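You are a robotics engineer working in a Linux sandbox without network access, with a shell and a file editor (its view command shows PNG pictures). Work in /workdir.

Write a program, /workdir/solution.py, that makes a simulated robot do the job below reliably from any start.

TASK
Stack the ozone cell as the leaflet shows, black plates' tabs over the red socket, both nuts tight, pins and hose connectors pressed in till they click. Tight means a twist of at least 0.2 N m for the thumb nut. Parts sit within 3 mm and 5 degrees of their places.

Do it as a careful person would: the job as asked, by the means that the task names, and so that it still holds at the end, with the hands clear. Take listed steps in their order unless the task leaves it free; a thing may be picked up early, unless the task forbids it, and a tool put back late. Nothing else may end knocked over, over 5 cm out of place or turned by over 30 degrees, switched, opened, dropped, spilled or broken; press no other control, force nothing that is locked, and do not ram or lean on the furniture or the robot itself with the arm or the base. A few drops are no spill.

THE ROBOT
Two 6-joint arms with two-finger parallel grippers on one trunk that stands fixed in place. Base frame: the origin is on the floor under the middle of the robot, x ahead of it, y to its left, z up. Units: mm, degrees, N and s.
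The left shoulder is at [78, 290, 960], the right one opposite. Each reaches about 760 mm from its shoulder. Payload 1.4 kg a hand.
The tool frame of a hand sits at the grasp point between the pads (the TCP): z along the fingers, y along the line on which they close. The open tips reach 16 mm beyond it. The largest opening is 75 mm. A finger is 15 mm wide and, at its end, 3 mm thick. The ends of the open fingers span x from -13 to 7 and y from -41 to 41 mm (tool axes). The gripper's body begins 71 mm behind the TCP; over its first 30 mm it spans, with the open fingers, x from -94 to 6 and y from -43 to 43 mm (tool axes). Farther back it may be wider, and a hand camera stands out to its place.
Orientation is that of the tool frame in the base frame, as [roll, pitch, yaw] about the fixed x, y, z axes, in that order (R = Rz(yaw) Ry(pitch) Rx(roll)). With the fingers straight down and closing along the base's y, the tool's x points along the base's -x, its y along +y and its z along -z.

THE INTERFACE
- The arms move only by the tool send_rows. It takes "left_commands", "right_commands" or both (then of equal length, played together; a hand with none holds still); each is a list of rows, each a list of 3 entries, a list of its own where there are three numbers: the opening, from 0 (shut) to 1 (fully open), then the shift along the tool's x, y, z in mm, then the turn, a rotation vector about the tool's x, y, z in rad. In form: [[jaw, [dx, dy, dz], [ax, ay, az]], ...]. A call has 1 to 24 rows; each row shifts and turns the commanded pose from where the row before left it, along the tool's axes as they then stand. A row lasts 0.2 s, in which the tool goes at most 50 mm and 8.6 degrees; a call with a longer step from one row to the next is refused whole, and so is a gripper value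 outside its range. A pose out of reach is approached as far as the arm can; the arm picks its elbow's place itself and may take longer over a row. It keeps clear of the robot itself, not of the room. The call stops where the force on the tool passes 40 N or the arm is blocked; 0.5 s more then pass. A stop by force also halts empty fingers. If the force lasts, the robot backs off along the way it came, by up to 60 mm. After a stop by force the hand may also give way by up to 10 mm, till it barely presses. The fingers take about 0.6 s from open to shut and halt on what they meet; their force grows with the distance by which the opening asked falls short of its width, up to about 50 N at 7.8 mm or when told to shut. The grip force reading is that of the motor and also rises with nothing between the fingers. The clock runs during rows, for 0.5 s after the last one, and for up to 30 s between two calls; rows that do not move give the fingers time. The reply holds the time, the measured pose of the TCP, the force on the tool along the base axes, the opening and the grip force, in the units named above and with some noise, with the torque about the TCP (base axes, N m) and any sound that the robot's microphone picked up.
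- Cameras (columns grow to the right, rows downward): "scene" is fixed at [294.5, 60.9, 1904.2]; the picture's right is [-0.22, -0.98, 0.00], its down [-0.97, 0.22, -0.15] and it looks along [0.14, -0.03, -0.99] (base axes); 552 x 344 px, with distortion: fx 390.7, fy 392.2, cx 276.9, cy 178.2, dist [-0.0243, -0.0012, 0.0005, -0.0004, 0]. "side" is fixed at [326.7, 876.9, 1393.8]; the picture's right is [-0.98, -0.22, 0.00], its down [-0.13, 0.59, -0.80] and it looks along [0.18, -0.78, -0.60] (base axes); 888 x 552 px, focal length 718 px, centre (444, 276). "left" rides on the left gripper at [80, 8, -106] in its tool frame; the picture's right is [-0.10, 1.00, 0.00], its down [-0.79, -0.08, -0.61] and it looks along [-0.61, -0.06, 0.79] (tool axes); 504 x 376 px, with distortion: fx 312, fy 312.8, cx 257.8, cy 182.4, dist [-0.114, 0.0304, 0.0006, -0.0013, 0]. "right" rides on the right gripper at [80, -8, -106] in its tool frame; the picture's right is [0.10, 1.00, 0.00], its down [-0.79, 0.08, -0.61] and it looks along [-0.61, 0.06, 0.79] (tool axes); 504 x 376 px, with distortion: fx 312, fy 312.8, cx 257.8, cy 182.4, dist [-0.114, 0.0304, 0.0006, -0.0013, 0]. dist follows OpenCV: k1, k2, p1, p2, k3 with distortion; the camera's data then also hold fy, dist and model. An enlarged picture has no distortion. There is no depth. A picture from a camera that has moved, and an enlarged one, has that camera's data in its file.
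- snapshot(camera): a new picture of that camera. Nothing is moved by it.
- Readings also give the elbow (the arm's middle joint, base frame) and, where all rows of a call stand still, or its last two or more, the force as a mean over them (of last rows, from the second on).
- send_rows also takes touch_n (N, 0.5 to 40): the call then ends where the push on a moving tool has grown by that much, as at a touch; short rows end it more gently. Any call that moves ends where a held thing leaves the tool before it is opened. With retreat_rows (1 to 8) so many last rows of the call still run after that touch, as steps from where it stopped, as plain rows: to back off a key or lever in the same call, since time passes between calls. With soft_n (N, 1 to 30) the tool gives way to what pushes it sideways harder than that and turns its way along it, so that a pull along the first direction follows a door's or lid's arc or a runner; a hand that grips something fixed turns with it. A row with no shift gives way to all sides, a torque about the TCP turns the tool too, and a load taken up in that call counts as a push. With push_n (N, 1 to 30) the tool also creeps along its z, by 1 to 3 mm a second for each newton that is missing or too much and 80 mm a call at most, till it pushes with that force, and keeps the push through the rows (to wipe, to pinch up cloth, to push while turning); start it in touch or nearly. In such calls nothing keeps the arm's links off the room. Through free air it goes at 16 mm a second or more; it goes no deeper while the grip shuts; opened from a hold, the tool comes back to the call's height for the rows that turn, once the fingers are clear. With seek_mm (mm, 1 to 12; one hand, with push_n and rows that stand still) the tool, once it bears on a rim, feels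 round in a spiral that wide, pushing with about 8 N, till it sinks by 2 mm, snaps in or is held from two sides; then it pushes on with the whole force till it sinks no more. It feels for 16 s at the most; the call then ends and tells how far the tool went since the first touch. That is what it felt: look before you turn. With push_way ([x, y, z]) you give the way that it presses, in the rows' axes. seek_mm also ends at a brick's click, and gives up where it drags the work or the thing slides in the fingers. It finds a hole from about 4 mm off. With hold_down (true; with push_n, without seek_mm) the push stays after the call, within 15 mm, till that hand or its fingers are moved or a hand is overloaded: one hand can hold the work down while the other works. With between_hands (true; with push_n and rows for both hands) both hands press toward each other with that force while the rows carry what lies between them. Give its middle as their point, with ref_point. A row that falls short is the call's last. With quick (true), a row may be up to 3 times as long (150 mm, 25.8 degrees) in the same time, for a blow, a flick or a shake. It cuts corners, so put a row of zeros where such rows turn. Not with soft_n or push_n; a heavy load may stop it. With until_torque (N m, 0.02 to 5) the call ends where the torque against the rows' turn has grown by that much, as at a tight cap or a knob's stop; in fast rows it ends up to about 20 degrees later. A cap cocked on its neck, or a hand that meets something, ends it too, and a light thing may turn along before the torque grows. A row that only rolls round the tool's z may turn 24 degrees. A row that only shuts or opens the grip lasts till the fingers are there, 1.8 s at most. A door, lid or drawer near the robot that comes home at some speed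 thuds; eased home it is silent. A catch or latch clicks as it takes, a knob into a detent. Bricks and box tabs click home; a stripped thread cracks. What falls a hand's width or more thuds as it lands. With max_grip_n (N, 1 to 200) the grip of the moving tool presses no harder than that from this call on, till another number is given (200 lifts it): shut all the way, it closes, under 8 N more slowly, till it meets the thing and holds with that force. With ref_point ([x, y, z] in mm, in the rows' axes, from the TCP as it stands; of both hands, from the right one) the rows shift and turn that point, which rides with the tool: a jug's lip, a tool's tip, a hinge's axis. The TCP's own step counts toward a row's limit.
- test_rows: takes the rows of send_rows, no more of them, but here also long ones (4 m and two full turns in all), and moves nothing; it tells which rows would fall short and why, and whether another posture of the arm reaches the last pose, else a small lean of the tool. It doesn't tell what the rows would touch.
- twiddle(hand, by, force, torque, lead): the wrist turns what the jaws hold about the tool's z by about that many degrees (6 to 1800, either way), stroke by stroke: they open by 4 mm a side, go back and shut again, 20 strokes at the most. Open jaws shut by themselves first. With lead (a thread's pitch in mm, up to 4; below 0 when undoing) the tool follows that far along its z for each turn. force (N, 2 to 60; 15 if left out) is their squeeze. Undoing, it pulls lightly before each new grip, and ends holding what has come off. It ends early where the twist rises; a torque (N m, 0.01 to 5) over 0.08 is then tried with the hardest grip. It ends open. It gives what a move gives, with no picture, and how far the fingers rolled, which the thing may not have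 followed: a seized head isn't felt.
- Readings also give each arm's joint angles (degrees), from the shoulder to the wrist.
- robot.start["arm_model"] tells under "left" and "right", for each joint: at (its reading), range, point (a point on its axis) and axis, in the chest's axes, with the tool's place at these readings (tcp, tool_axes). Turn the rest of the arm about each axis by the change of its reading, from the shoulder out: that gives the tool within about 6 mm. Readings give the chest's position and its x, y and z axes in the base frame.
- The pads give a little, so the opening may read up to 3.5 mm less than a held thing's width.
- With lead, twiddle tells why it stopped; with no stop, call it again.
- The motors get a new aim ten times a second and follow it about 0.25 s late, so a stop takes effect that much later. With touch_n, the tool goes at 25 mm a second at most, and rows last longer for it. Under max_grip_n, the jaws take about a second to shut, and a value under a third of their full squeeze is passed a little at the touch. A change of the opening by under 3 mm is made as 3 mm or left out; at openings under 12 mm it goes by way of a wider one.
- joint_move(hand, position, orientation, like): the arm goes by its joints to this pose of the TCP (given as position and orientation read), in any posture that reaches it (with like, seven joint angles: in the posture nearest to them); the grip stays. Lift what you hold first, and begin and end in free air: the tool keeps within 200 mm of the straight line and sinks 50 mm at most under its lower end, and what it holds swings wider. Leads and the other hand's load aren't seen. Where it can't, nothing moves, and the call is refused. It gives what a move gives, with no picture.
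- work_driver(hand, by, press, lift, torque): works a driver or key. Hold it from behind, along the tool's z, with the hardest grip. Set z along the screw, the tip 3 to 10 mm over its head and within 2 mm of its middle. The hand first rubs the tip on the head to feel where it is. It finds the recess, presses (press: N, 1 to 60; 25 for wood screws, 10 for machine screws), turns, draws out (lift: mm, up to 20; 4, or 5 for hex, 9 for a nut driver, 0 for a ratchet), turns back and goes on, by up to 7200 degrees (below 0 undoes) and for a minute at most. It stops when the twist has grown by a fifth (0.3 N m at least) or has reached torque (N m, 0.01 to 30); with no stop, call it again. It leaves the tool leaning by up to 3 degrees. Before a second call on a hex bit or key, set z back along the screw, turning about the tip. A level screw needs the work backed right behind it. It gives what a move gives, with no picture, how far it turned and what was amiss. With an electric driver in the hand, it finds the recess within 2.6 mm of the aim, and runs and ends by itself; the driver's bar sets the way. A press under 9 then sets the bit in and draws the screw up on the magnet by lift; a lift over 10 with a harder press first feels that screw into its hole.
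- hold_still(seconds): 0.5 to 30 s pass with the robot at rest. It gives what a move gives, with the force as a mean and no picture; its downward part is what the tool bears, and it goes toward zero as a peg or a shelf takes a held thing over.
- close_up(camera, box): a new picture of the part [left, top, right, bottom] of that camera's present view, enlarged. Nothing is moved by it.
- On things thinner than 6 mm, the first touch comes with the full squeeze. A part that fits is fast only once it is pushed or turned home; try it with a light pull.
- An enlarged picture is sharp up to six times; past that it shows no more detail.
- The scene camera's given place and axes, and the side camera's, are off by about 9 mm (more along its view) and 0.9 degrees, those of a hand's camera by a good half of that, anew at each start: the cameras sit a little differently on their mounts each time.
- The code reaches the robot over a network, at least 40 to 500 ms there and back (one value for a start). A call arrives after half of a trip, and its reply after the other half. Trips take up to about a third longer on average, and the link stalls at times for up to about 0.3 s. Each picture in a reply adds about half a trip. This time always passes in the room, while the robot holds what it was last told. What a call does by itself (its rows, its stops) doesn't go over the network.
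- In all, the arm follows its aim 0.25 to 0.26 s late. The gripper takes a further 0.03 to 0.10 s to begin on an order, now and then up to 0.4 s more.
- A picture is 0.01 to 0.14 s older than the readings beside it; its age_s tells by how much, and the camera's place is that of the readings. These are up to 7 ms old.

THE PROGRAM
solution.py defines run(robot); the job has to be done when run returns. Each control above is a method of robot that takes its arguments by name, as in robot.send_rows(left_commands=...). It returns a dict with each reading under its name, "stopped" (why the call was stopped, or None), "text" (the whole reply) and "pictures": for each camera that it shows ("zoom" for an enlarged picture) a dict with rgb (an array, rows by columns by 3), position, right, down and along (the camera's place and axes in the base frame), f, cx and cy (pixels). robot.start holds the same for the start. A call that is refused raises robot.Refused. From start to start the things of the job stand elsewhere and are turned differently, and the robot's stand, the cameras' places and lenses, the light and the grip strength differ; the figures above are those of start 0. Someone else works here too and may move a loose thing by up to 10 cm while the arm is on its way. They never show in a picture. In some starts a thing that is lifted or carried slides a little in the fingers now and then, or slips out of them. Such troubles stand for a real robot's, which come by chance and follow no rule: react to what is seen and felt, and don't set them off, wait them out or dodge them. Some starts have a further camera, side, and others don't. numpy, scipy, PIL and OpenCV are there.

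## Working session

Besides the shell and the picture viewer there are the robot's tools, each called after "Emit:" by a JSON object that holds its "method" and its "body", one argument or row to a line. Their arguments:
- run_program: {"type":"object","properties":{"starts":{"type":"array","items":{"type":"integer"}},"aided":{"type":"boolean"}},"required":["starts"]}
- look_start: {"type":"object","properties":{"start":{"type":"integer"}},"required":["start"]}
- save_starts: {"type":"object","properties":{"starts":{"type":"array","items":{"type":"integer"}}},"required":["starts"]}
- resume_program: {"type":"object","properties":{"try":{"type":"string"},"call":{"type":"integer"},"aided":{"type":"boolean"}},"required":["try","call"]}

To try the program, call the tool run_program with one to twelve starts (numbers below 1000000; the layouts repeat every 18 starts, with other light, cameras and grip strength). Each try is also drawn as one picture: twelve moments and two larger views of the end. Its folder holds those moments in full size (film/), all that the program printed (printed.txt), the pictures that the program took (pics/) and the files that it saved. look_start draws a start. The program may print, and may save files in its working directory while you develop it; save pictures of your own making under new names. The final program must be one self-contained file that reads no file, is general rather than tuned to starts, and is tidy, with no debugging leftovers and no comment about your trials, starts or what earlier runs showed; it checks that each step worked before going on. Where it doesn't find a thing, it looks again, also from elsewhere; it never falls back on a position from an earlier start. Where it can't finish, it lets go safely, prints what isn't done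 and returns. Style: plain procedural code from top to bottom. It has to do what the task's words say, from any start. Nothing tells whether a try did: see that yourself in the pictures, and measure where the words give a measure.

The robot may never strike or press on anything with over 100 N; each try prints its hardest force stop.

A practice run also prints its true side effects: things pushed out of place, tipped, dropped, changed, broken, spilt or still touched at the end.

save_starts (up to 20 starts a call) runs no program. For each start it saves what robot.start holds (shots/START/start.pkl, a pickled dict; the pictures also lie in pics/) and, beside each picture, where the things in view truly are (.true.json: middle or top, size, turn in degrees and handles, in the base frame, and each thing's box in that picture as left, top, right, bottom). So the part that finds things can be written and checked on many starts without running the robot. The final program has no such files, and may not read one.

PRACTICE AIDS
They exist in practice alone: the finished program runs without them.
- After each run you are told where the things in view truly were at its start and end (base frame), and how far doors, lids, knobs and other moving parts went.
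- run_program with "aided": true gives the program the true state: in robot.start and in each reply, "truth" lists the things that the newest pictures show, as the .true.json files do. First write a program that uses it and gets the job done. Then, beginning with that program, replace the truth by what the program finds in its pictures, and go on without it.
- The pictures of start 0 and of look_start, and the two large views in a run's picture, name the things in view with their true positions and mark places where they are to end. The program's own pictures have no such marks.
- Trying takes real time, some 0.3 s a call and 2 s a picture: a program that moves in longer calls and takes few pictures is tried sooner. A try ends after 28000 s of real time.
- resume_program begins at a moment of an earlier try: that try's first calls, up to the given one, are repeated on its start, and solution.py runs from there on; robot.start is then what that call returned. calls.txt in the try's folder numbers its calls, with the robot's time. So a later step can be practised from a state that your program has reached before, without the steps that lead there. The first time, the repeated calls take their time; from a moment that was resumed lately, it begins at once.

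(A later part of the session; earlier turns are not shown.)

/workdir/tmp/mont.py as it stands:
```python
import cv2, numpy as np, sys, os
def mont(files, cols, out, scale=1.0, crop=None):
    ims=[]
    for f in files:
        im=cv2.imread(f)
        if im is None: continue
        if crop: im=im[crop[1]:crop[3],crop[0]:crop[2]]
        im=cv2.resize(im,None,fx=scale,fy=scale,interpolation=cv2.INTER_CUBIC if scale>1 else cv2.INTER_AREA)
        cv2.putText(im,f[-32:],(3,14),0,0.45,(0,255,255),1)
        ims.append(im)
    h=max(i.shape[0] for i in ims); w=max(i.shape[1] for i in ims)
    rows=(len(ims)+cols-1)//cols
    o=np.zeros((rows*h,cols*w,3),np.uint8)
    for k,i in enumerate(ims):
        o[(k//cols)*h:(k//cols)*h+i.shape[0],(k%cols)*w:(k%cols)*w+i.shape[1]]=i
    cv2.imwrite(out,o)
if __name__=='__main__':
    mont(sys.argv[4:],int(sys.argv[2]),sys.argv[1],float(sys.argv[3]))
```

```bash
cd /workdir && python3 tmp/mont.py tmp/a.png 3 1.0 runs/046_start99/p1378.jpg runs/046_start99/p1402.jpg runs/046_start99/p910.jpg; cat src/55_survey.py
```

```text
# ---------------------------------------------------------------- finding things with the overhead camera

NEEDED = {'base': 1, 'gasket': 5, 'black plate': 2, 'grey plate': 2, 'end plate': 1, 'bush': 2, 'nut': 2,
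          'red pin': 1, 'black pin': 1, 'connector': 2}
FURNITURE = {'rack': 2, 'small rack': 1, 'holder': 1}
CELL, CORNER, CELLS = 1.5, np.array([-80.0, -800.0]), (680, 1160)
MAP_Z = 757.0
# How far the folded arms are swung aside for a look from above; each way leaves another patch hidden.
SWINGS = (110, 15, 135, 70)


def level_grid(z, every=1):
    x, y = np.mgrid[:CELLS[0]:every, :CELLS[1]:every] * CELL + CORNER[:, None, None]
    return np.stack([x, y, np.full(x.shape, z)], -1)


def largest_hull(mask, narrowest):
    mask = cv2.morphologyEx(mask.astype(np.uint8), cv2.MORPH_OPEN, np.ones((narrowest, narrowest)))
    _, labels, stats, _ = cv2.connectedComponentsWithStats(mask)
    largest = (labels == 1 + stats[1:, 4].argmax()).astype(np.uint8)
    return cv2.fillConvexPoly(largest, cv2.convexHull(cv2.findNonZero(largest)), 1) > 0


def mat_colour(colours):
    """The mat is the bluest of the large surfaces ahead of the robot."""
    colours = colours[colours[:, 1] > 0.6 * np.median(colours[:, 1])]
    tint = colours[:, 2] ** 2 / colours[:, 0] / colours[:, 1]
    return np.median(colours[tint > np.percentile(tint, 70)], axis=0)


def like_mat(colour):
    return (np.abs(np.log(colour[..., :2] / colour[..., 2:])) < [0.17, 0.13]).all(-1)


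def overhead_tiles():
    """Enlarged overhead pictures that together show the table as far as the arms reach."""
    wide = call_camera('snapshot', camera='scene')
    P = level_grid(TABLE, 6)
    uv = pixels(wide, apply(inv(camera_of(wide)[0]), P))
    colour = sample(cv2.GaussianBlur(wide['rgb'], (0, 0), 1), uv) + 4.0
    near = np.minimum(*[norm(P[..., :2] - shoulder(h)[:2], axis=-1) for h in SIDE]) < 770
    S['mat colour'] = mat_colour(colour[near & (P[..., 0] > 200)])
    colour /= S['mat colour']
    mat = largest_hull(like_mat(colour) & (colour[..., 1] > 0.4), 3)
    U, whole = uv[mat & near], np.array(wide['rgb'].shape[1::-1])
    low, high = np.maximum(U.min(0) - 5, 0), np.minimum(U.max(0) + 5, whole)
    size = whole * 1.25 * wide['f'] / (wide['position'][2] - TABLE)
    count = np.ceil((high - low - 0.15 * size) / (0.85 * size)).astype(int).clip(1)
    corners = [np.maximum([u, v], 0) for u in np.linspace(low[0], high[0] - size[0], count[0])
               for v in np.linspace(low[1], high[1] - size[1], count[1])]
    return [call_camera('close_up', camera='scene', box=[int(v) for v in np.r_[c, np.minimum(c + size, whole)]])
            for c in corners if ((U > c) & (U < c + size)).all(1).sum() > 30]


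def inset(pic, P):
    """Pixels of points in an overhead picture, and how far they lie inside its border."""
    uv = pixels(pic, apply(inv(camera_of(pic)[0]), P))
    return uv, np.minimum(uv, np.array(pic['rgb'].shape[1::-1]) - 1 - uv).min(-1)


def table_map(tiles):
    """The tiles as one picture of the table from straight above, with the mat's colour as one; and where the mat is."""
    P = level_grid(MAP_Z)
    total, weight = np.zeros(P.shape), np.zeros(CELLS)
    for pic in tiles:
        uv, inside = inset(pic, P)
        total += inside.clip(0, 20)[..., None] * sample(pic['rgb'], uv)
        weight += inside.clip(0, 20)
    image = total / np.maximum(weight, 1e-6)[..., None] + 4
    image /= np.median(image[(weight > 0) & like_mat(image / S['mat colour'])], axis=0)
    mat = largest_hull(like_mat(image) & (weight > 0), 7) & (weight > 0)
    image[~mat] = 1
    return image.astype(np.float32), mat


def cells_of(P):
    """Column and row in the map at which points show."""
    eye = S['eye']
    P = eye + (P - eye) * ((MAP_Z - eye[2]) / (P[..., 2:] - eye[2]))
    return ((P[..., :2] - CORNER) / CELL)[..., ::-1]


def place_of(cell, z):
    P = np.r_[np.array(cell[::-1]) * CELL + CORNER, MAP_Z]
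    return S['eye'] + (P - S['eye']) * (z - S['eye'][2]) / (MAP_Z - S['eye'][2])


def colour_at(image, T, points):
    return np.median(sample(image, cells_of(apply(T, points))[None])[0], axis=0)


def paint(mask, T, x0, x1, y0, y1, value=1):
    corners = cells_of(apply(T, [[x0, y0, 0], [x1, y0, 0], [x1, y1, 0], [x0, y1, 0]]))
    cv2.fillConvexPoly(mask, corners.round().astype(np.int32), value)


def strips(image):
    """Places and turns of all outlines as large as a gasket or plate."""
    shade = cv2.GaussianBlur(np.log(image), (0, 0), 0.8)
    gx, gy = (cv2.Sobel(shade, cv2.CV_32F, *d, scale=1 / 8) for d in ((1, 0), (0, 1)))
    xx, xy, yy = (gx * gx).sum(2), (gx * gy).sum(2), (gy * gy).sum(2)
    best, turn = np.zeros(CELLS, np.float32), np.zeros(CELLS)
    for a in rad(np.arange(0, 180, 3)):
        u, v = np.array([np.sin(a), np.cos(a)]), np.array([np.cos(a), -np.sin(a)])
        across, along = (np.sqrt(np.abs(xx * n[0] ** 2 + 2 * xy * n[0] * n[1] + yy * n[1] ** 2)) for n in (v, u))
        sides = []
        for edge, way, out, half, off in ((across - along, u, v, 72, 26), (along - across, v, u, 24, 75)):
            kernel = np.zeros((101, 101), np.float32)
            cv2.line(kernel, *[tuple(int(c) for c in (50 + k * way * half / CELL).round()) for k in (-1, 1)], 1)
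            edge = cv2.dilate(edge.clip(0) / (edge.clip(0) + 0.04), np.ones((2, 2))).astype(np.float32)
            run_of_edge = cv2.filter2D(edge, -1, kernel / kernel.sum())
            sides += [cv2.warpAffine(run_of_edge, np.c_[np.eye(2), k * out * off / CELL - 0.5], CELLS[::-1])
                      for k in (-1, 1)]
        score = np.abs(sides[0] * sides[1]) ** 0.5 * np.abs(sides[2] * sides[3]) ** 0.25
        turn[score > best] = a
        best = np.maximum(best, score)
    found = []
    while len(found) < 25 and best.max() > 0.25:
        row, column = np.unravel_index(best.argmax(), CELLS)
        found.append(((column, row), turn[row, column]))
        paint(best, pose(rz(turn[row, column]), place_of((column, row), MAP_Z)), -60, 60, -20, 20, 0)
    return found


def kind_of_strip(image, cell, turn):
    """What such an outline is, by its colours, and its pose; None where it is none of the parts."""
    T = pose(rz(turn), place_of(cell, MAP_Z))
    rim = [[x, y, 0] for x in (-66, -50, -24, 0, 24, 50, 66) for y in (-20, 20)]
    body = colour_at(image, T, rim)
    if np.median(np.abs(np.log(sample(image, cells_of(apply(T, rim))[None])[0] / body + 1e-6))) > 0.08:
        return None
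    if body[0] > 1.85 * body[1]:
        return 'gasket', T
    if not 1.03 < body[0] / body[2] < 1.65:
        return None
    if all(colour_at(image, T, circle(x, 0, 6, 0, 3)[0]).mean() < 0.78 * body.mean() for x in (-PORT_X, PORT_X)):
        return 'end plate', pose(rz(turn), place_of(cell, TABLE + 12) - UP * 12)
    tab = [[x, y, 0] for x in (80, 85, 90, 104) for y in (-8, 8)]
    unlike = [np.abs(np.log(colour_at(image, T @ pose(rz(k)), tab) / body)).max() for k in (0, np.pi)]
    if min(unlike) < 0.2:
        return 'black plate' if body[1] < 0.75 else 'grey plate', T @ pose(rz(np.pi * np.argmin(unlike)))
    ways = [pose(rz(turn + k), place_of(cell, TABLE + FEET + BED_Z) - UP * BED_Z) for k in (0, np.pi)]
    sockets = [colour_at(image, B, circle(SOCKET_X, 0, 6.5, SOCKET_Z, 3)[0]) for B in ways]
    redness = [c[0] / c[1] for c in sockets]
    return ('base', ways[int(np.argmax(redness))]) if max(redness) > 1.6 and body[1] > 1.1 else None


def round_about(image, cell, radius):
    return sample(image, cell + circle(0, 0, 1, 0, 0.5)[0][None, :, :2] * radius / CELL)[0]


def stands_out(shade, cell, radius):
    """By how much a round patch exceeds what lies round it, on most sides."""
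    return float(np.percentile(round_about(shade, cell, radius - 3) - round_about(shade, cell, radius + 5), 35))


def holes(shade):
    """Middles of all small dark spots."""
    depth = np.min([cv2.warpAffine(shade, np.c_[np.eye(2), heading(a)[:2] * 5.7 / CELL], CELLS[::-1])
                    for a in np.arange(8) * np.pi / 4], axis=0) - shade
    depth[:20] = depth[-20:] = depth[:, :20] = depth[:, -20:] = 0
    return np.argwhere((depth > 0.2) & (depth == cv2.dilate(depth, np.ones((9, 9)))))[:, ::-1]


def blobs(mask, narrowest):
    """Middle, turn, length and breadth (mm) of each patch that is at least so narrow."""
    disc = cv2.getStructuringElement(cv2.MORPH_ELLIPSE, (int(narrowest / CELL) | 1,) * 2)
    mask = cv2.morphologyEx(mask.astype(np.uint8), cv2.MORPH_OPEN, disc)
    found = []
    for contour in cv2.findContours(mask, cv2.RETR_EXTERNAL, cv2.CHAIN_APPROX_NONE)[0]:
        middle, (a, b), angle = cv2.minAreaRect(contour)
        found.append((middle, rad(90 - angle if a > b else -angle), (max(a, b) + 1) * CELL, (min(a, b) + 1) * CELL))
    return found


def filled(mask, gap):
    disc = cv2.getStructuringElement(cv2.MORPH_ELLIPSE, (int(gap / CELL) | 1,) * 2)
    return cv2.morphologyEx(mask.astype(np.uint8), cv2.MORPH_CLOSE, disc)


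def find_large(image, taken):
    """The base, the flat parts, the racks and the pins' holder; marks where they lie."""
    red, green, blue = image.transpose(2, 0, 1)
    wood = ((red > 1.65 * blue) & (red > 1.15 * green)).astype(np.uint8)
    found = []
    for kind, T in filter(None, (kind_of_strip(image, *strip) for strip in strips(image))):
        if all(norm((T - U)[:2, 3]) > 45 for _, U in found):
            found.append((kind, T))
            paint(taken, T, *((-122, 122, -52, 52) if kind == 'base' else (-77, 77, -28, 28)))
            paint(taken, T, 0, 111 if kind in ('black plate', 'grey plate') else 0, -14, 14)
    plain_wood = wood * (red < 1.8 * green)
    wood[cv2.dilate(taken, np.ones((3, 3))) > 0] = 0
    for i, (kind, T) in enumerate(found):
        if kind in FLAT[:3]:
            beside = np.zeros(CELLS, np.uint8)
            paint(beside, T, -60, 60, -42, 42)
            if (plain_wood * beside).sum() * CELL ** 2 > 350:
                paint(wood, T, -59, 59, -37, 37)
            else:
                found[i] = kind, pose(T[:3, :3], place_of(cells_of(T[:3, 3]), TABLE))
    wood = filled(wood, 13)
    for middle, turn, length, breadth in blobs(wood, 100):
        if 270 < length < 360 and breadth < 150:
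            found.append(('rack', pose(rz(turn + np.pi / 2), place_of(middle, MAP_Z) - UP * 17)))
            paint(wood, raised(found[-1][1], 17), -68, 68, -170, 170, 0)
    for middle, turn, length, breadth in blobs(wood, 31):
        if 150 < length < 245 and breadth < 90:
            found.append(('holder', pose(rz(turn), place_of(middle, TABLE + 25) - UP * 25)))
            paint(taken, raised(found[-1][1], 25), -102, 102, -26, 26)
        elif 100 < length < 140 and 50 < breadth < 95:
            found.append(('small rack', pose(rz(turn), place_of(middle, MAP_Z) - UP * 17)))
    return found


def floor_under(cell, large, rise):
    """Height of what a point rests on that shows in this cell and lies so high over its support."""
    tops = [TABLE]
    for kind, T in large:
        for _, low, high, _ in (s for s in SHAPE[kind] if s[0] == 'box'):
            p = apply(inv(T), place_of(cell, T[2, 3] + high[2] + rise))[:2]
            if (p > low[:2] + 1).all() and (p < high[:2] - 1).all():
                tops.append(T[2, 3] + high[2])
    return max(tops)


def laid(kind, cell, way, large, shown=99):
    """The pose of a lying pin or connector whose middle shows in this cell, as it rests on what is under it.

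    Only so much of its length is shown; the rest is hidden under something.
    """
    rods = [s for s in SHAPE[kind] if s[0] == 'rod']
    half = rods[-1][5] / 2
    along = np.arange(1, 2 * half, 2.0)
    radii = [max(s[3] for s in rods if s[4] <= d <= s[5]) for d in along]
    out = np.clip(along - half, 3 - shown / 2, shown / 2 - 3)
    lowest = np.array([r + floor_under(cell + d * way[1::-1] / CELL, large, r) for d, r in zip(out, radii)])
    slopes = np.tan(rad(np.arange(-30, 31)))
    heights = (lowest - np.outer(slopes, along - half)).max(1)
    axis = unit(way + UP * slopes[heights.argmin()])
    return pose(rz(np.arctan2(way[1], way[0])) @ ry(np.arccos(axis[2])), place_of(cell, heights.min()) - half * axis)


def shaft_of(image, cell):
    """How clearly a pin's shaft runs from a handle that shows in this cell, and the way from its tip to the handle."""
    ways = [heading(a) for a in rad(np.arange(0, 360, 3))]
    lines = np.array([[cell + (np.outer(np.arange(-66, -15, 3), way) + np.cross(UP, way) * aside)[:, 1::-1] / CELL
                       for aside in (0, -6, 6)] for way in ways])
    shade = np.log(sample(image, lines.reshape(len(ways), -1, 2)) + 0.05).reshape(*lines.shape[:3], 3)
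    contrast = np.percentile(norm(shade[:, 1:] - shade[:, :1], axis=-1).min(1), 25, axis=1)
    return contrast.max(), ways[contrast.argmax()]


def find_small(image, taken, large):
    """Connectors, pins, nuts and bushes, the likeliest first."""
    red, green, blue = cv2.GaussianBlur(image, (0, 0), 0.7).transpose(2, 0, 1)
    found = []
    bright_blue = filled(blue > 1.6 * red, 5)
    for middle, turn, length, breadth in blobs(bright_blue, 5):
        if 30 < length < 60 and 11 < breadth < 25:
            ways = [laid('connector', middle, heading(a), large, length) for a in (turn, turn + np.pi)]
            barb = [[0, y, z] for y in np.arange(-9, 9.1) for z in np.arange(34.0, 45)]
            bulk = [sample(bright_blue * 100, cells_of(apply(T, barb))[None]).mean() for T in ways]
            found.append((length / 47, 'connector', ways[int(np.argmax(bulk))]))
    for kind, mask, shade in (('red pin', red > 2.1 * green, np.log(red / green)),
                              ('black pin', (green < 0.7) & (red < 1.7 * blue), -np.log(green))):
        for H in (T for k, T in large if k == 'holder'):
            heads = apply(H, [[x, y, 77] for x in np.arange(-105, 106, 1.5) for y in np.arange(-18, 19, 1.5)])
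            scores = [stands_out(shade, c, 8) * mask[int(c[1]), int(c[0])] for c in cells_of(heads)]
            found.append((max(scores), kind, pose(p=heads[np.argmax(scores)] - UP * 71)))
        if things(kind, state='lost'):
            for middle, _, length, breadth in blobs(filled(mask, 5), 9):
                if 17 < length < 34 and 11 < breadth < 23:
                    clarity, way = shaft_of(image, np.array(middle))
                    found.append((clarity, kind, laid(kind, middle - 29 * way[1::-1] / CELL, way, large)))
    for cell in holes(np.log(image.mean(2))):
        rim, clear = round_about(image, cell, 6.2), like_mat(round_about(image, cell, 19)).mean()
        colour, hole = np.median(rim, axis=0), image[cell[1], cell[0]].mean()
        if taken[cell[1], cell[0]] or clear < 0.35 or np.log(rim / colour).std(0).max() > 0.3:
            continue
        if colour[1] > 1.35 * colour[2] and colour[0] < 1.8 * colour[1]:
            top = place_of(cell, floor_under(cell, large, 16) + 16)
            found.append((stands_out(np.log(green / blue), cell, 13), 'nut', pose(p=top - UP * 16)))
        elif 1.04 < colour[0] / colour[2] < 1.6 and hole < 0.7 * colour.mean():
            top = place_of(cell, floor_under(cell, large, 10) + 10)
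            found.append((stands_out(np.log(red / blue / green), cell, 9), 'bush', pose(p=top - UP * 10)))
    return [(kind, T) for score, kind, T in sorted(found, key=lambda f: -f[0]) if score > 0.15]


def outline_on(B, mask):
    """The outline of the largest patch of a mask on the table, in the axes B."""
    corners = cv2.convexHull(cv2.findNonZero(largest_hull(mask, 1).astype(np.uint8)))[:, 0]
    return apply(inv(B), [place_of(cell, TABLE) for cell in corners])


def easel_outline(image, taken, B):
    """Outline of the leaflet's easel in the base's axes: what is large, no mat and behind the base."""
    behind = np.zeros(CELLS, np.uint8)
    paint(behind, B, -500, 500, -700, -150)
    mask = cv2.morphologyEx(filled(~like_mat(image), 12) * behind * (taken == 0), cv2.MORPH_OPEN, np.ones((31, 31)))
    if not mask.any():
        return np.array([[-250, -200, 0], [250, -200, 0], [250, -500, 0], [-250, -500, 0]])
    return outline_on(B, mask)


def end_for_end(T):
    return T @ pose(rx(np.pi), (0, 0, 47.5))


def middle_of(kind, T):
    return apply(T, [0, 0, {'connector': 23, 'red pin': 41, 'black pin': 41}.get(kind, 0)])


def refined(tiles, kind, T):
    """Fit a find's shape in the tile that shows it best: share of edges, tile, pose in that camera, information."""
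    pic = max(tiles, key=lambda tile: inset(tile, middle_of(kind, T))[1])
    back = inv(camera_of(pic)[0])
    if kind not in FLAT + ('base', 'bush', 'nut'):
        return 1.0, pic, back @ T, np.diag(1 / np.square([1.5, 1.5, 1.5, 0.04, 0.04, 0.02]))
    prior = [3, 3, 0.5, 0.005, 0.005, 0.03]
    U, share, _, H = fit(pic, SHAPE[kind], back @ T, prior, spans=(3, 2, 1.5, 1.5))
    return share, pic, U, H + np.diag(0.3 / np.square(prior))


def over_cell(p, bases):
    return any((np.abs(apply(inv(B), p))[:2] < [110, 30]).all() for B in bases)


def survey(swing):
    """Look at the whole table from above; take up what is new, and what is no longer where it was."""
    for hand in SIDE:
        park(hand, swing)
    tiles = overhead_tiles()
    S['eye'] = camera_of(tiles[0])[0][:3, 3]
    (image, mat), taken = table_map(tiles), np.zeros(CELLS, np.uint8)
    found = find_large(image, taken)
    built = [t['T'] for t in things('base')]
    found = [(kind, T) for kind, T in found if not over_cell(T[:3, 3], built)]
    found += find_small(image, taken, found + [(t['kind'], t['T']) for t in things('base', 'rack', 'small rack')])
    rated = sorted([(*refined(tiles, kind, T), T, kind) for kind, T in found], key=lambda r: -r[0])
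    for kind, count in dict(NEEDED, **FURNITURE).items():
        known = [t for t in THINGS if t['kind'] == kind and t['state'] in ('loose', 'lost')]
        used, new = [], []
        for share, pic, U, H, T, _ in (r for r in rated if r[-1] == kind):
            p = middle_of(kind, T)
            if share < 0.35 or over_cell(p, built) or any(norm(p - other) < 15 for other in used):
                continue
            used.append(p)
            same = [t for t in known if t['state'] == 'loose' and norm((middle_of(kind, t['T']) - p)[:2]) < 12]
            if same:
                known = [t for t in known if t is not same[0]]
            else:
                new.append((pic, U, H, T))
        for pic, U, H, T in new[:len(known) + count - len(things(kind))]:
            if len(things(kind)) < count:
                thing = add_thing(kind, T, 1)
            else:
                thing = known.pop(int(np.argmin([norm((t['T'] - T)[:2, 3]) + 500 * (t['state'] != 'lost') for t in known])))
            set_pose(thing, T, 40, 10, np.r_[6, rad([8, 8])] if kind == 'connector' else RESTING)
            thing.update(state='loose', doubtful=kind == 'connector' or 'easel' in S)
            absorb(pic, thing, U, H / 4)
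    if things('base') and 'easel' not in S:
        S['easel'] = easel_outline(image, taken, base_pose())
        S['mat'] = outline_on(base_pose(), mat)[:, :2].astype(np.float32)
```

```bash
cd /workdir && cat src/60_planning.py; cat dev/i1.py; cat dev/L.py
```

```text
# ---------------------------------------------------------------- room for the hand

def solid_points(s, step=None):
    """The corners of a box or rod; with a step, points all over it."""
    if s[0] == 'box':
        axes = [np.linspace(a, b, 2 + (int((b - a) / step) if step else 0)) for a, b in zip(s[1], s[2])]
        P = np.array(np.meshgrid(*axes)).reshape(3, -1).T
        return P[((P == s[1]) | (P == s[2])).any(1)]
    if s[0] == 'rod':
        heights = np.linspace(s[4], s[5], 2 + (int((s[5] - s[4]) / step) if step else 0))
        return np.concatenate([circle(*s[1:4], z, step or 8)[0] for z in heights])
    return np.zeros((0, 3))


def points_of(shape, step=10):
    return np.concatenate([solid_points(s, step) for s in shape])


def map_cells(P):
    return (P[..., :2] - CORNER) / CELL


def height_maps(but=None, built=False):
    """Height of whatever stands on the table, four times over, widened more and more; if built, with the whole stack."""
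    heights = np.full(CELLS, TABLE, np.float32)
    if 'easel' in S:
        B = things('base')[0]['T']
        inside = cv2.fillConvexPoly(np.zeros(CELLS, np.uint8), map_cells(apply(B, S['easel']))[:, ::-1].astype(np.int32), 1)
        behind = S['easel'][:, 1].max() - apply(inv(B), level_grid(TABLE)[inside > 0])[:, 1]
        heights[inside > 0] = TABLE + 8 + 1.3 * behind
    solids = [apply(t['T'], solid_points(s)) for t in THINGS if t is not but and t['state'] in ('loose', 'standing', 'set')
              for s in t['shape'] if s[0] in ('box', 'rod')]
    solids += [apply(base_pose(), solid_points(s)) for s in SHAPE['stack'] if built]
    for P in sorted(solids, key=lambda P: P[:, 2].max()):
        cv2.fillConvexPoly(heights, cv2.convexHull(map_cells(P)[:, ::-1].round().astype(np.int32)), float(P[:, 2].max()))
    return np.array([cv2.dilate(heights, cv2.getStructuringElement(cv2.MORPH_ELLIPSE, (n, n))) for n in (3, 7, 11, 19)])


def height_under(maps, level, P):
    cells = map_cells(P).round().astype(int)
    return maps[level, cells[..., 0].clip(0, CELLS[0] - 1), cells[..., 1].clip(0, CELLS[1] - 1)]


# The corners of a pad, its tip first; and the finger behind the tip in slices: z, rear x and thickness.
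PAD = np.array([[6, 0, 16], [-8.7, 0, 16.8], [-42, 0, -40], [8, 0, -40]])
SLICES = [(8, -14, 3.5), (0, -19, 4.5), (-7, -23, 5.5), (-14, -27, 6.5), (-23, -32, 11),
          (-32, -38, 15), (-42, -48, 19), (-52, -66, 24), (-62, -90, 25)]


def hand_points(hand, opening, shut=None):
    """Points over the hand, in the tool's axes, and which of them are fingertips."""
    F = np.array([[x, t, z] for z, rear, thick in SLICES for t in (0, thick)
                  for x in np.linspace(rear, 7, 2 + int((7 - rear) / 11))]
                 + [[x, t, z - t / 2] for x, _, z in np.linspace(*PAD[:2], 3) for t in (0, 2.5)])
    fingers = [finger(F, side, opening) for side in (-1, 1)]
    if shut is not None:
        fingers += [finger(F[F[:, 2] > -10], side, shut) for side in (-1, 1)]
    camera = apply(pose(ry(-0.657), (80, 8 * SIDE[hand], -106)), points_of([box(-11, 11, -12, 12, -22, 0)], 14))
    body = points_of([box(-94, 6, -43, 43, -101, -71), box(0, 78, -6, 6, -121, -110), rod(-44, 36, -200, -110)], 14)
    P = np.concatenate(fingers + [camera, body])
    return P, P[:, 2] > -20


def headroom(maps, Ts, P, tips):
    """How far points could sink from each pose: keeping just clear, and keeping well clear."""
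    out = []
    for some in np.array_split(Ts.astype(np.float32), len(Ts) // 100 + 1):
        W = P.astype(np.float32) @ some[:, :3, :3].transpose(0, 2, 1) + some[:, None, :3, 3]
        out.append([(W[..., 2] - height_under(maps, np.where(tips, *levels), W) - np.where(tips, 0, above)).min(1)
                    for levels, above in (((0, 2), 4), ((1, 3), 10))])
    return np.concatenate(out, axis=1)


def off_body(Ts):
    """How far balls round the camera, the gripper and the wrist stay from the robot's own stand and trunk."""
    x, y, z = np.moveaxis(Ts[..., :3, :] @ np.array([[80, 0, -106, 1], [-42, 0, -52, 1], [20, 0, -244, 1]]).T, -2, 0)
    gap = np.minimum(np.hypot(np.maximum(x - 173, 0), np.maximum(z - 864, 0)), np.maximum(x - 80, 0))
    return (np.hypot(gap, np.maximum(np.abs(y) - 330, 0)) - [10, 62, 87]).min(-1)


def strain(hand, Ts):
    """What it costs the arm to take these poses; infinite where it cannot with some play left."""
    q = true_joints(hand, Ts)
    spare = deg(np.minimum(q - JOINT_LOW, JOINT_HIGH - q))
    spare[..., 0] = np.minimum(deg(q[..., 0]) * SIDE[hand] + 75, spare[..., 0])
    spare[..., 2] = np.minimum(deg(q[..., 2]) - 30, spare[..., 2])
    cost = (np.maximum([12, 12, 22, 12, 14, 14] - spare, 0) ** 2 / 6).sum(-1)
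    cost = cost + np.maximum(240 - norm((Ts[..., :3, 3] - shoulder(hand))[..., :2], axis=-1), 0)
    gap = off_body(Ts)
    return np.where((spare.min(-1) > 5) & (gap > 10), cost + 3 * np.maximum(30 - gap, 0), np.inf)


# ---------------------------------------------------------------- ways to hold the parts

def pad_point(lean, height):
    """The middle of a leaning pad, so high over its lowest corner."""
    P = PAD @ ry(-lean).T
    level = P[:, 2].max() - height
    cuts = [a + (b - a) * (level - a[2]) / (b[2] - a[2]) for a, b in zip(P, np.roll(P, 1, 0))
            if (a[2] - level) * (b[2] - level) < 0]
    return ry(lean) @ np.mean(cuts, axis=0)


def grip(at, turn, lean, cant, across, height, cost, gap=6.5, frame=np.eye(4), pad=None):
    """A grip across a part: the fingers touch it at the point at, so high over their tips.

    With a positive lean the camera's side of the hand is the lower one. Angles are in degrees.
    """
    R = rz(rad(turn)) @ rx(rad(cant)) @ np.diag([-1.0, 1.0, -1.0]) @ ry(rad(-lean))
    pad = pad_point(rad(lean), height + across / 2 * np.tan(rad(abs(cant)))) if pad is None else pad
    G = pose(R, at - R @ pad)
    lowest = min(apply(G, finger(PAD[:2], side, across))[:, 2].min() for side in (-1, 1))
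    return {'G': frame @ G, 'across': across, 'opening': across + 2 * gap, 'below': max(-lowest, 0), 'cost': cost, 'rough': False}


LEANS = range(-35, 56, 5)
LEVEL = pose(ry(-np.pi / 2))


def lean_cost(lean):
    return abs(lean) / 2 + 3 * max(lean - 40, 0)


def good_grips(kind):
    """Grips that hold a part well enough to fit it."""
    out = []
    if kind in FLAT[1:3]:
        out += [grip([x, 0, 1], turn, lean, cant, 52, 6, lean_cost(lean) + abs(x - 6) / 4 + 3 * abs(cant))
                for turn in (0, 180) for lean in LEANS for x in (-36, -18, 0, 18, 36) for cant in (-5, 0, 5)]
        out += [grip([0, 0, 1], turn, lean, 0, 52, 0.7, 60 + 4 * abs(lean - 3)) for turn in (0, 180) for lean in range(-15, 16, 5)]
    if kind == 'gasket':
        out += [grip([x, y, 2.5], 0, lean, cant, 10, height, lean_cost(lean) + abs(x) / 4 + 3 * abs(cant) + 15 * (height < 3))
                for x in (-24, -12, 0, 12, 24) for y in (-21, 21) for lean in LEANS for cant in (-5, 0, 5)
                for height in (2.2, 6.5)]
    if kind == 'end plate':
        out += [grip([x, 0, 6], 0, lean, cant, 52, 5.7, lean_cost(lean) + abs(x) / 4 + 4 * abs(cant))
                for lean in LEANS for x in (-36, -18, 0, 18, 36) for cant in (-5, 0, 5)]
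        out += [grip([0, 0, 15.5], 90, lean, 0, 58, 3.2, 40 + lean_cost(lean)) for lean in LEANS]
    for gap, extra in ((7, 0), (4, 15)):
        if kind == 'bush':
            out += [grip([0, 0, 6], 0, lean, 0, 18, 5.5, lean_cost(lean) + extra, gap) for lean in LEANS]
        if kind == 'nut':
            out += [grip([0, 0, 11], 0, lean, 0, 26, 8, lean_cost(lean) + extra, gap) for lean in LEANS]
        if kind.endswith('pin'):
            out += [grip([0, 0, 72], 0, lean, 0, 15, 0, 1.5 * abs(lean - 8) + extra, gap, pad=np.array([-2, 0, 6]))
                    for lean in range(-75, 76, 5)]
            out += [grip([70, 0, 0], turn, lean, 0, 15, 6.2, 120 + abs(45 - abs(lean)) + extra, gap, LEVEL)
                    for turn in (0, 180) for lean in LEANS]
        if kind == 'connector':
            out += [grip([24, 0, 0], turn, lean, 0, 16, height, abs(45 - abs(lean)) + extra + 6 * (6.7 - height), gap, LEVEL)
                    for turn in (0, 180) for lean in LEANS for height in (6.7, 4.5, 3)]
        if kind == 'standing connector':
            out += [grip([0, 0, 42], 0, lean, 0, 12.8, 6.5, 1.5 * abs(lean - 3) + extra, gap) for lean in LEANS]
    return out


def rough_grips(kind):
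    """Grips that only do to take a part out of an awkward place and lay it down elsewhere."""
    out = []
    if kind == 'gasket':
        out += [grip([x, y, 2.5], 90, lean, cant, 29, height, 20 + lean_cost(lean) + 2 * abs(cant) + 15 * (height < 3) + 2 * abs(y), 5)
                for x in (-60.5, 60.5) for y in (-7, 0, 7) for lean in LEANS for cant in (-10, -5, 0, 5, 10) for height in (2.2, 6.5)]
        out += [grip([x, y, 2.5], 0, lean, cant, 10, 3.5, 90 + lean_cost(lean) + abs(x) / 4 + abs(cant), 5)
                for x in (-20, 0, 20) for y in (-21, 21) for lean in range(-30, 31, 15) for cant in (-45, -35, -25, 25, 35, 45)]
    if kind in ('nut', 'bush'):
        at, across = (11, 26) if kind == 'nut' else (6, 18)
        out += [grip([0, 0, at], 0, lean, cant, across, height, 30 + lean_cost(lean) + abs(cant) - 5 * height, 5.5)
                for lean in LEANS[8:] for cant in (-16, -8, 0, 8, 16) for height in (1.5, 4)]
    if kind == 'connector':
        out += [grip([23.75, y, 0], 90, lean, cant, 47.5, height, 30 + lean_cost(lean) + 3 * (abs(cant) + abs(y)) + 4 * (6 - height), 6, LEVEL)
                for lean in LEANS for cant in (-6, 0, 6) for y in (-3, 0, 3) for height in (6, 3.5)]
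        out += [grip([x, 0, 0], turn, lean, 0, across, height, 40 + lean_cost(lean) + 4 * (6 - height), gap, LEVEL)
                for x, across in ((6, 8), (42, 10.5)) for turn in (0, 180) for lean in LEANS[::2] for height in (6, 3) for gap in (3.5, 6)]
    return [dict(g, rough=True) for g in out]


def grips_for(kind):
    if ('grips', kind) not in S:
        S['grips', kind] = good_grips(kind) + rough_grips(kind)
    return S['grips', kind]


def turns_of(kind):
    """The turns about its z axis that leave a part the same."""
    count = {'gasket': 2, 'end plate': 2, 'black plate': 1, 'grey plate': 1, 'base': 1}.get(kind, 24)
    return np.array([pose(rz(2 * np.pi * k / count)) for k in range(count)])


def rate(hand, kind, grips, spot, maps, taking):
    """For each grip: the cost of taking the part from a spot or leaving it there, the best grip pose, and the drop."""
    G = turns_of(kind)[None] @ np.array([g['G'] for g in grips])[:, None]
    Ts = spot['T'] @ G
    slope = deg(np.arcsin(np.abs(Ts[..., 2, 1]).clip(0, 1)))
    cost = strain(hand, Ts) + (0 if kind in FLAT else np.where(slope < 32, slope, np.inf))
    Ts[..., 2, 3] += spot['rise']
    cost = np.maximum(cost, strain(hand, Ts))
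    Ts[..., 2, 3] -= spot['rise']
    if 'host' in spot:
        # With its side of the hand low, the camera sees a part edge-on and can't tell how far off it is.
        lean = deg(np.arcsin(-Ts[..., 2, 0].clip(-1, 1)))
        cost = cost + (8 * np.maximum(lean - 30, 0) if kind in ('nut', 'bush') else 1.5 * np.maximum(lean - 40, 0))
    drop = np.zeros(cost.shape)
    sizes = np.array([(g['opening'], g['across']) for g in grips])
    for size in np.unique(sizes, axis=0):
        m = (sizes == size).all(1)[:, None] & np.isfinite(cost)
        if m.any():
            narrow, wide = headroom(maps, Ts[m], *hand_points(hand, *size))
            drop[m] = np.maximum(-narrow, 0)
            cost[m] += np.clip(-wide - drop[m], 0, 8) * 2
    if not taking and spot['solid']:
        drop = np.maximum(drop, np.array([g['below'] for g in grips])[:, None])
    free = 0.8 if taking else spot['slack']
    most = free + S['ease'] + ((0.4 if kind in FLAT else 1.7) if taking else 3.0 * (kind in PLUGS))
    cost = np.where(drop <= most, cost + 30 * np.maximum(drop - free, 0) + 1.5 * np.maximum(drop - 6, 0), np.inf)
    i, j = np.arange(len(grips)), cost.argmin(1)
    return cost[i, j], G[i, j], drop[i, j]


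# ---------------------------------------------------------------- planning how a part gets to its place

RELAY_COST = 70.0


def spot_at(T, rise=15.0, slack=10.0, solid=False, cost=0.0):
    """A place for a part: how far it is lifted off, how far it may drop onto it, and whether that has a full floor."""
    return {'T': T, 'rise': rise, 'slack': slack, 'solid': solid, 'cost': cost}


def lying(kind):
    """How a part lies on the table, with its middle over the origin."""
    if kind in PINS:
        return pose(ry(np.pi / 2 - 0.078), (-50, 0, 2.9))
    return pose(ry(np.pi / 2), (-21.5, 0, 8)) if kind == 'connector' else np.eye(4)


def spare_spots(thing, maps):
    """Free places where a part can be laid down to be taken anew."""
    kind, spots = thing['kind'], []
    P = points_of(thing['shape'], 8)
    if kind in FLAT:
        for rack in things('rack', 'small rack'):
            for y in np.arange(-124.5, 125, 41.5) if rack['kind'] == 'rack' else [0]:
                spots += [spot_at(rack['T'] @ flat(0, y, 17, turn)) for turn in (0, np.pi)[:3 - len(turns_of(kind))]]
    lie = lying(kind)
    turns = rad(np.arange(0, {'bush': 1, 'nut': 1, 'gasket': 180, 'end plate': 180}.get(kind, 360), 30))
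    B = base_pose()
    for x in range(-495, 496, 45):
        for y in range(-160, 241, 40):
            p = apply(B, [x, y, 0])
            if cv2.pointPolygonTest(S['mat'], (x, y), True) > (85 if kind in FLAT else 50):
                spots += [spot_at(flat(p[0], p[1], TABLE, yaw_of(B) + turn) @ lie, cost=10) for turn in turns]
    spots = [s for s in spots if height_under(maps, 3, apply(s['T'], P)).max() < apply(s['T'], P)[:, 2].min() + 1.5]
    room = cv2.distanceTransform((maps[0] <= TABLE).astype(np.uint8), cv2.DIST_L2, 3)[None] * CELL
    for spot in spots * (kind not in FLAT):
        spot['cost'] += max(45 - height_under(room, 0, apply(spot['T'], P)).min(), 0)
    return spots


def reachable(hand, spot):
    return 150 < reach_to(hand, spot['T'][:3, 3]) < 780


def failures(thing, hand, g):
    """How often a move with much the same grip has gone wrong for this part."""
    return sum(m['hand'] == hand and m['grip']['across'] == g['across'] and m['grip']['G'][2, :3] @ g['G'][2, :3] > 0.98
               for m in thing['failed'] if 'grip' in m)


def plan(thing, goal, T=None, most=2, away=None):
    """The cheapest way to bring a part to the goal, laying it down on the way if need be: cost and first move.

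    With away, a point, the part is to be laid down in any case, well off that point.
    """
    kind, maps = thing['kind'], height_maps(thing)
    grips = grips_for(kind)
    own = np.array([[g['cost'] + 50 * max(failures(thing, hand, g) - 1, 0) for g in grips] for hand in SIDE])
    T = thing['T'] if T is None else T
    start = spot_at(raised(T, max(TABLE - apply(T, points_of(thing['shape']))[:, 2].min(), 0)), 40 if kind in PINS else 12)

    def rated(spot, taking, among, maps=maps):
        cost, G, drop = np.full((2, len(grips)), np.inf), np.zeros((2, len(grips), 4, 4)), np.zeros((2, len(grips)))
        for k, hand in enumerate(SIDE):
            i = np.flatnonzero(among[k])
            if len(i) and reachable(hand, spot):
                cost[k, i], G[k, i], drop[k, i] = rate(hand, kind, [grips[n] for n in i], spot, maps, taking)
        return cost, G, drop

    def move(spot, there, after):
        total = take[0] + there[0] + own + spot['cost'] + after
        k, i = np.unravel_index(total.argmin(), total.shape)
        return total[k, i], {'hand': list(SIDE)[k], 'grip': dict(grips[i], G=take[1][k, i]), 'spot': spot,
                             'turned': there[1][k, i], 'drop': there[2][k, i], 'final': spot is goal}

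    def cheapest(cost, count):
        return np.isfinite(cost) & (cost <= np.sort(cost, axis=1)[:, [min(count, len(grips) - 1)]])

    everything = np.ones((2, len(grips)), bool)
    take, leave = rated(start, True, everything), rated(goal, False, everything & [not g['rough'] for g in grips])
    best = move(goal, leave, 0.0 if away is None else np.inf)
    good = np.inf if kind in PLUGS and T[2, 2] > 0.7 else RELAY_COST + 30
    if best[0] < good or np.isinf(take[0]).all() or np.isinf(leave[0]).all():
        return best
    spots = spare_spots(thing, maps)
    for spot in spots * (away is not None):
        spot['cost'] += max(250 - norm(spot['T'][:3, 3] - away), 0)
    first = [rated(s, False, cheapest(take[0] + own, 80)) for s in spots]
    later = height_maps(thing, away is not None)
    last = np.array([(rated(s, True, cheapest(leave[0] + own, 80), later)[0] + leave[0] + own).min() for s in spots])
    best = min([best] + [move(s, there, RELAY_COST + rest) for s, there, rest in zip(spots, first, last)], key=lambda m: m[0])
    if np.isfinite(best[0]) or most == 1:
        return best
    ends = [n for n in np.argsort(last)[:30] if np.isfinite(last[n])]
    onward = np.min([rated(spots[n], False, everything)[0] + last[n] for n in ends] + [own * everything + np.inf], axis=0)
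    costs = [move(s, there, 0.0)[0] for s, there in zip(spots, first)]
    return min([best] + [move(spots[n], first[n], 2 * RELAY_COST + (rated(spots[n], True, everything)[0] + own + onward).min())
                         for n in np.argsort(costs)[:60]], key=lambda m: m[0])


def plan_drag(thing, way, distance):
    """How fingertips hook behind a flat part to draw it so far along the level direction way: cost and move."""
    T, best = thing['T'], (np.inf, None)
    P = points_of(thing['shape'], 8)
    around, without = height_maps(), height_maps(thing)
    if any((height_under(without, 1, apply(T, P) + way * d) > T[2, 3] + 1.5).any() for d in np.arange(10, distance + 9, 8)):
        return best
    edge = apply(T, [6 * (thing['kind'] in FLAT[1:3]), 0, 0]) - way * 26
    yaw = np.arctan2(-way[1], -way[0])
    for hand in SIDE:
        styles = [(lean, 0, 0, opening) for lean in range(0, 51, 5) for opening in (66, 40)]
        styles += [(lean, aside, roll, 0) for lean in range(30, 66, 5) for aside in (-30, -15, 0, 15, 30) for roll in (-90, 90)]
        for lean, aside, roll, opening in styles:
            R = downward(yaw + rad(aside + roll), rad(lean), yaw + rad(aside))
            points, tips = hand_points(hand, opening)
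            low = points[tips] @ R.T
            floor = low[:, 2].min()
            deep = min(6.0, T[2, 3] - TABLE - 0.9)
            touching = low[low[:, 2] < floor + deep + P[:, 2].max() + 2]
            start = pose(R, edge - way * (8 + (touching @ way).max()) - UP * (floor + deep))
            poses = np.array([shifted(start, way * d) for d in np.linspace(0, distance + 8, 8)])
            cost = strain(hand, poses).max() + lean / 2 + 40 * (opening == 0) + 10 * (opening < 50) + abs(aside)
            if cost < best[0] and headroom(without, poses, points, tips)[0].min() > -0.5 \
                    and headroom(around, poses[:1], points, tips)[0].min() > -0.5:
                best = (cost, {'hand': hand, 'hook': inv(T) @ start, 'opening': opening, 'shift': way * distance})
    return best


def best_move(thing, goal):
    """As plan, but a flat part that lies too far out may be drawn nearer first."""
    best = plan(thing, goal, most=1)
    if best[0] > 60 and thing['kind'] in FLAT:
        T = thing['T']
        rack = [r for r in things('rack') if (np.abs((inv(r['T']) @ T)[:2, 3]) < [40, 170]).all() and T[2, 3] > TABLE + 10]
        way = rack[0]['T'][:3, 1] if rack else T[:3, 1]
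        way = way * np.sign(way @ (np.array([60, 0, 0]) - T[:3, 3]))
        if rack or T[2, 3] < TABLE + 5:
            for distance in (42, 83, 125, 166, 249):
                if rack and abs(apply(inv(rack[0]['T']), T[:3, 3] + way * distance)[1]) > 135:
                    break
                cost, move = plan_drag(thing, way, distance)
                if cost + 40 < best[0]:
                    total = cost + 40 + distance / 10 + plan(thing, goal, shifted(T, way * distance), most=1)[0]
                    best = min(best, (total, move), key=lambda m: m[0])
    return best if np.isfinite(best[0]) else plan(thing, goal)


def goal_of(kind, slot=0, level=0.0):
    """Where a part is to end: slot is +1 on the red socket's side and -1 on the other."""
    host = things('base')[0]
    B = host['T']
    if kind in FLAT:
        spot = spot_at(B @ flat(0, 0, level, np.pi * (kind == 'grey plate')), STUD_Z + 10 - level, min(32, 69 - level), True)
    elif kind == 'bush':
        spot = spot_at(B @ flat(slot * STUD_X, 0, level), STUD_Z + 10 - level, 10)
    elif kind == 'nut':
        spot = spot_at(B @ flat(slot * STUD_X, 0, 82), 26, 0.5)
    elif kind == 'connector':
        host = (things('end plate', state='set') + [host])[0]
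        top = raised(B, level - 12) if host['kind'] == 'base' else host['T']
        spot = spot_at(top @ flat(slot * PORT_X * np.sign(top[:3, 0] @ B[:3, 0]), 0, 10), 36, 0.5)
    else:
        spot = spot_at(B @ flat(slot * SOCKET_X, 0, SOCKET_Z - 4), 60, 0.5)
    return {**spot, 'host': host, 'on host': inv(host['T']) @ spot['T']}
# offline replay of inspect on saved pictures
exec(open('/workdir/dev/L.py').read())
import re,os,sys
rng=np.random.default_rng(0); tiles=[]
cases=[('runs/042_start55','p077'),('runs/042_start55','p784'),('runs/042_start67','p105'),('runs/042_start61','p1039'),('runs/042_start66','p1170'),('runs/042_start66','p1081'),('runs/042_start67','p1004'),('runs/042_start61','p904')]
use=jaws=travel=joints_for=observe_all=lambda *a,**k:None
viewpoints=lambda *a:[np.eye(4)]
LOG=[]
def dbg(*a,**k): LOG.append(' '.join(map(fmt,a)))
for run,name in cases:
  for mode in ('inspect','wide'):
    d=pickle.load(open(f'{run}/{name}.pkl','rb')); C=d['C']; free=d['free']; pic=prepared(d); pic['free']=free
    S.clear(); S.update(x=np.zeros(0),P=np.zeros((0,0)),ease=0); new_slot(np.ones(21)*1e-3); THINGS.clear(); ARM.update(left={'slot':6},right={'slot':6})
    camera_of=lambda p:(C,np.zeros((6,len(S['x'])))); photo=lambda *a:pic
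    for k,T in d['things']: add_thing(k,C@T,1)
    t=min(things('connector'),key=lambda t:norm(pixels(pic,apply(inv(C),middle_of('connector',t['T'])))-[252,188]))
    t0=time.time()
    if mode=='inspect': r=inspect(t); print(run[5:],name,r,LOG[-1],'%.1fs'%(time.time()-t0))
    else: r=search_wide(pic,t); print('      wide',r,t['T'][:3,3],'%.1fs'%(time.time()-t0))
    pic['screens']=[]; im=draw(pic,[(t['shape'],inv(C)@t['T'],(0,255,0))],1); cv2.putText(im,run[5:]+name+mode+' %.2f'%r,(5,15),0,.5,(0,255,255)); tiles.append(cv2.resize(im,None,fx=.7,fy=.7,interpolation=cv2.INTER_AREA))
cv2.imwrite('tmp/a.png',np.vstack([np.hstack(tiles[i:i+4]) for i in range(0,len(tiles),4)]))
import glob
for _f in sorted(glob.glob('/workdir/src/*.py'))+['/workdir/dev/debug.py']: exec(compile(open(_f).read(),_f,'exec'))
```

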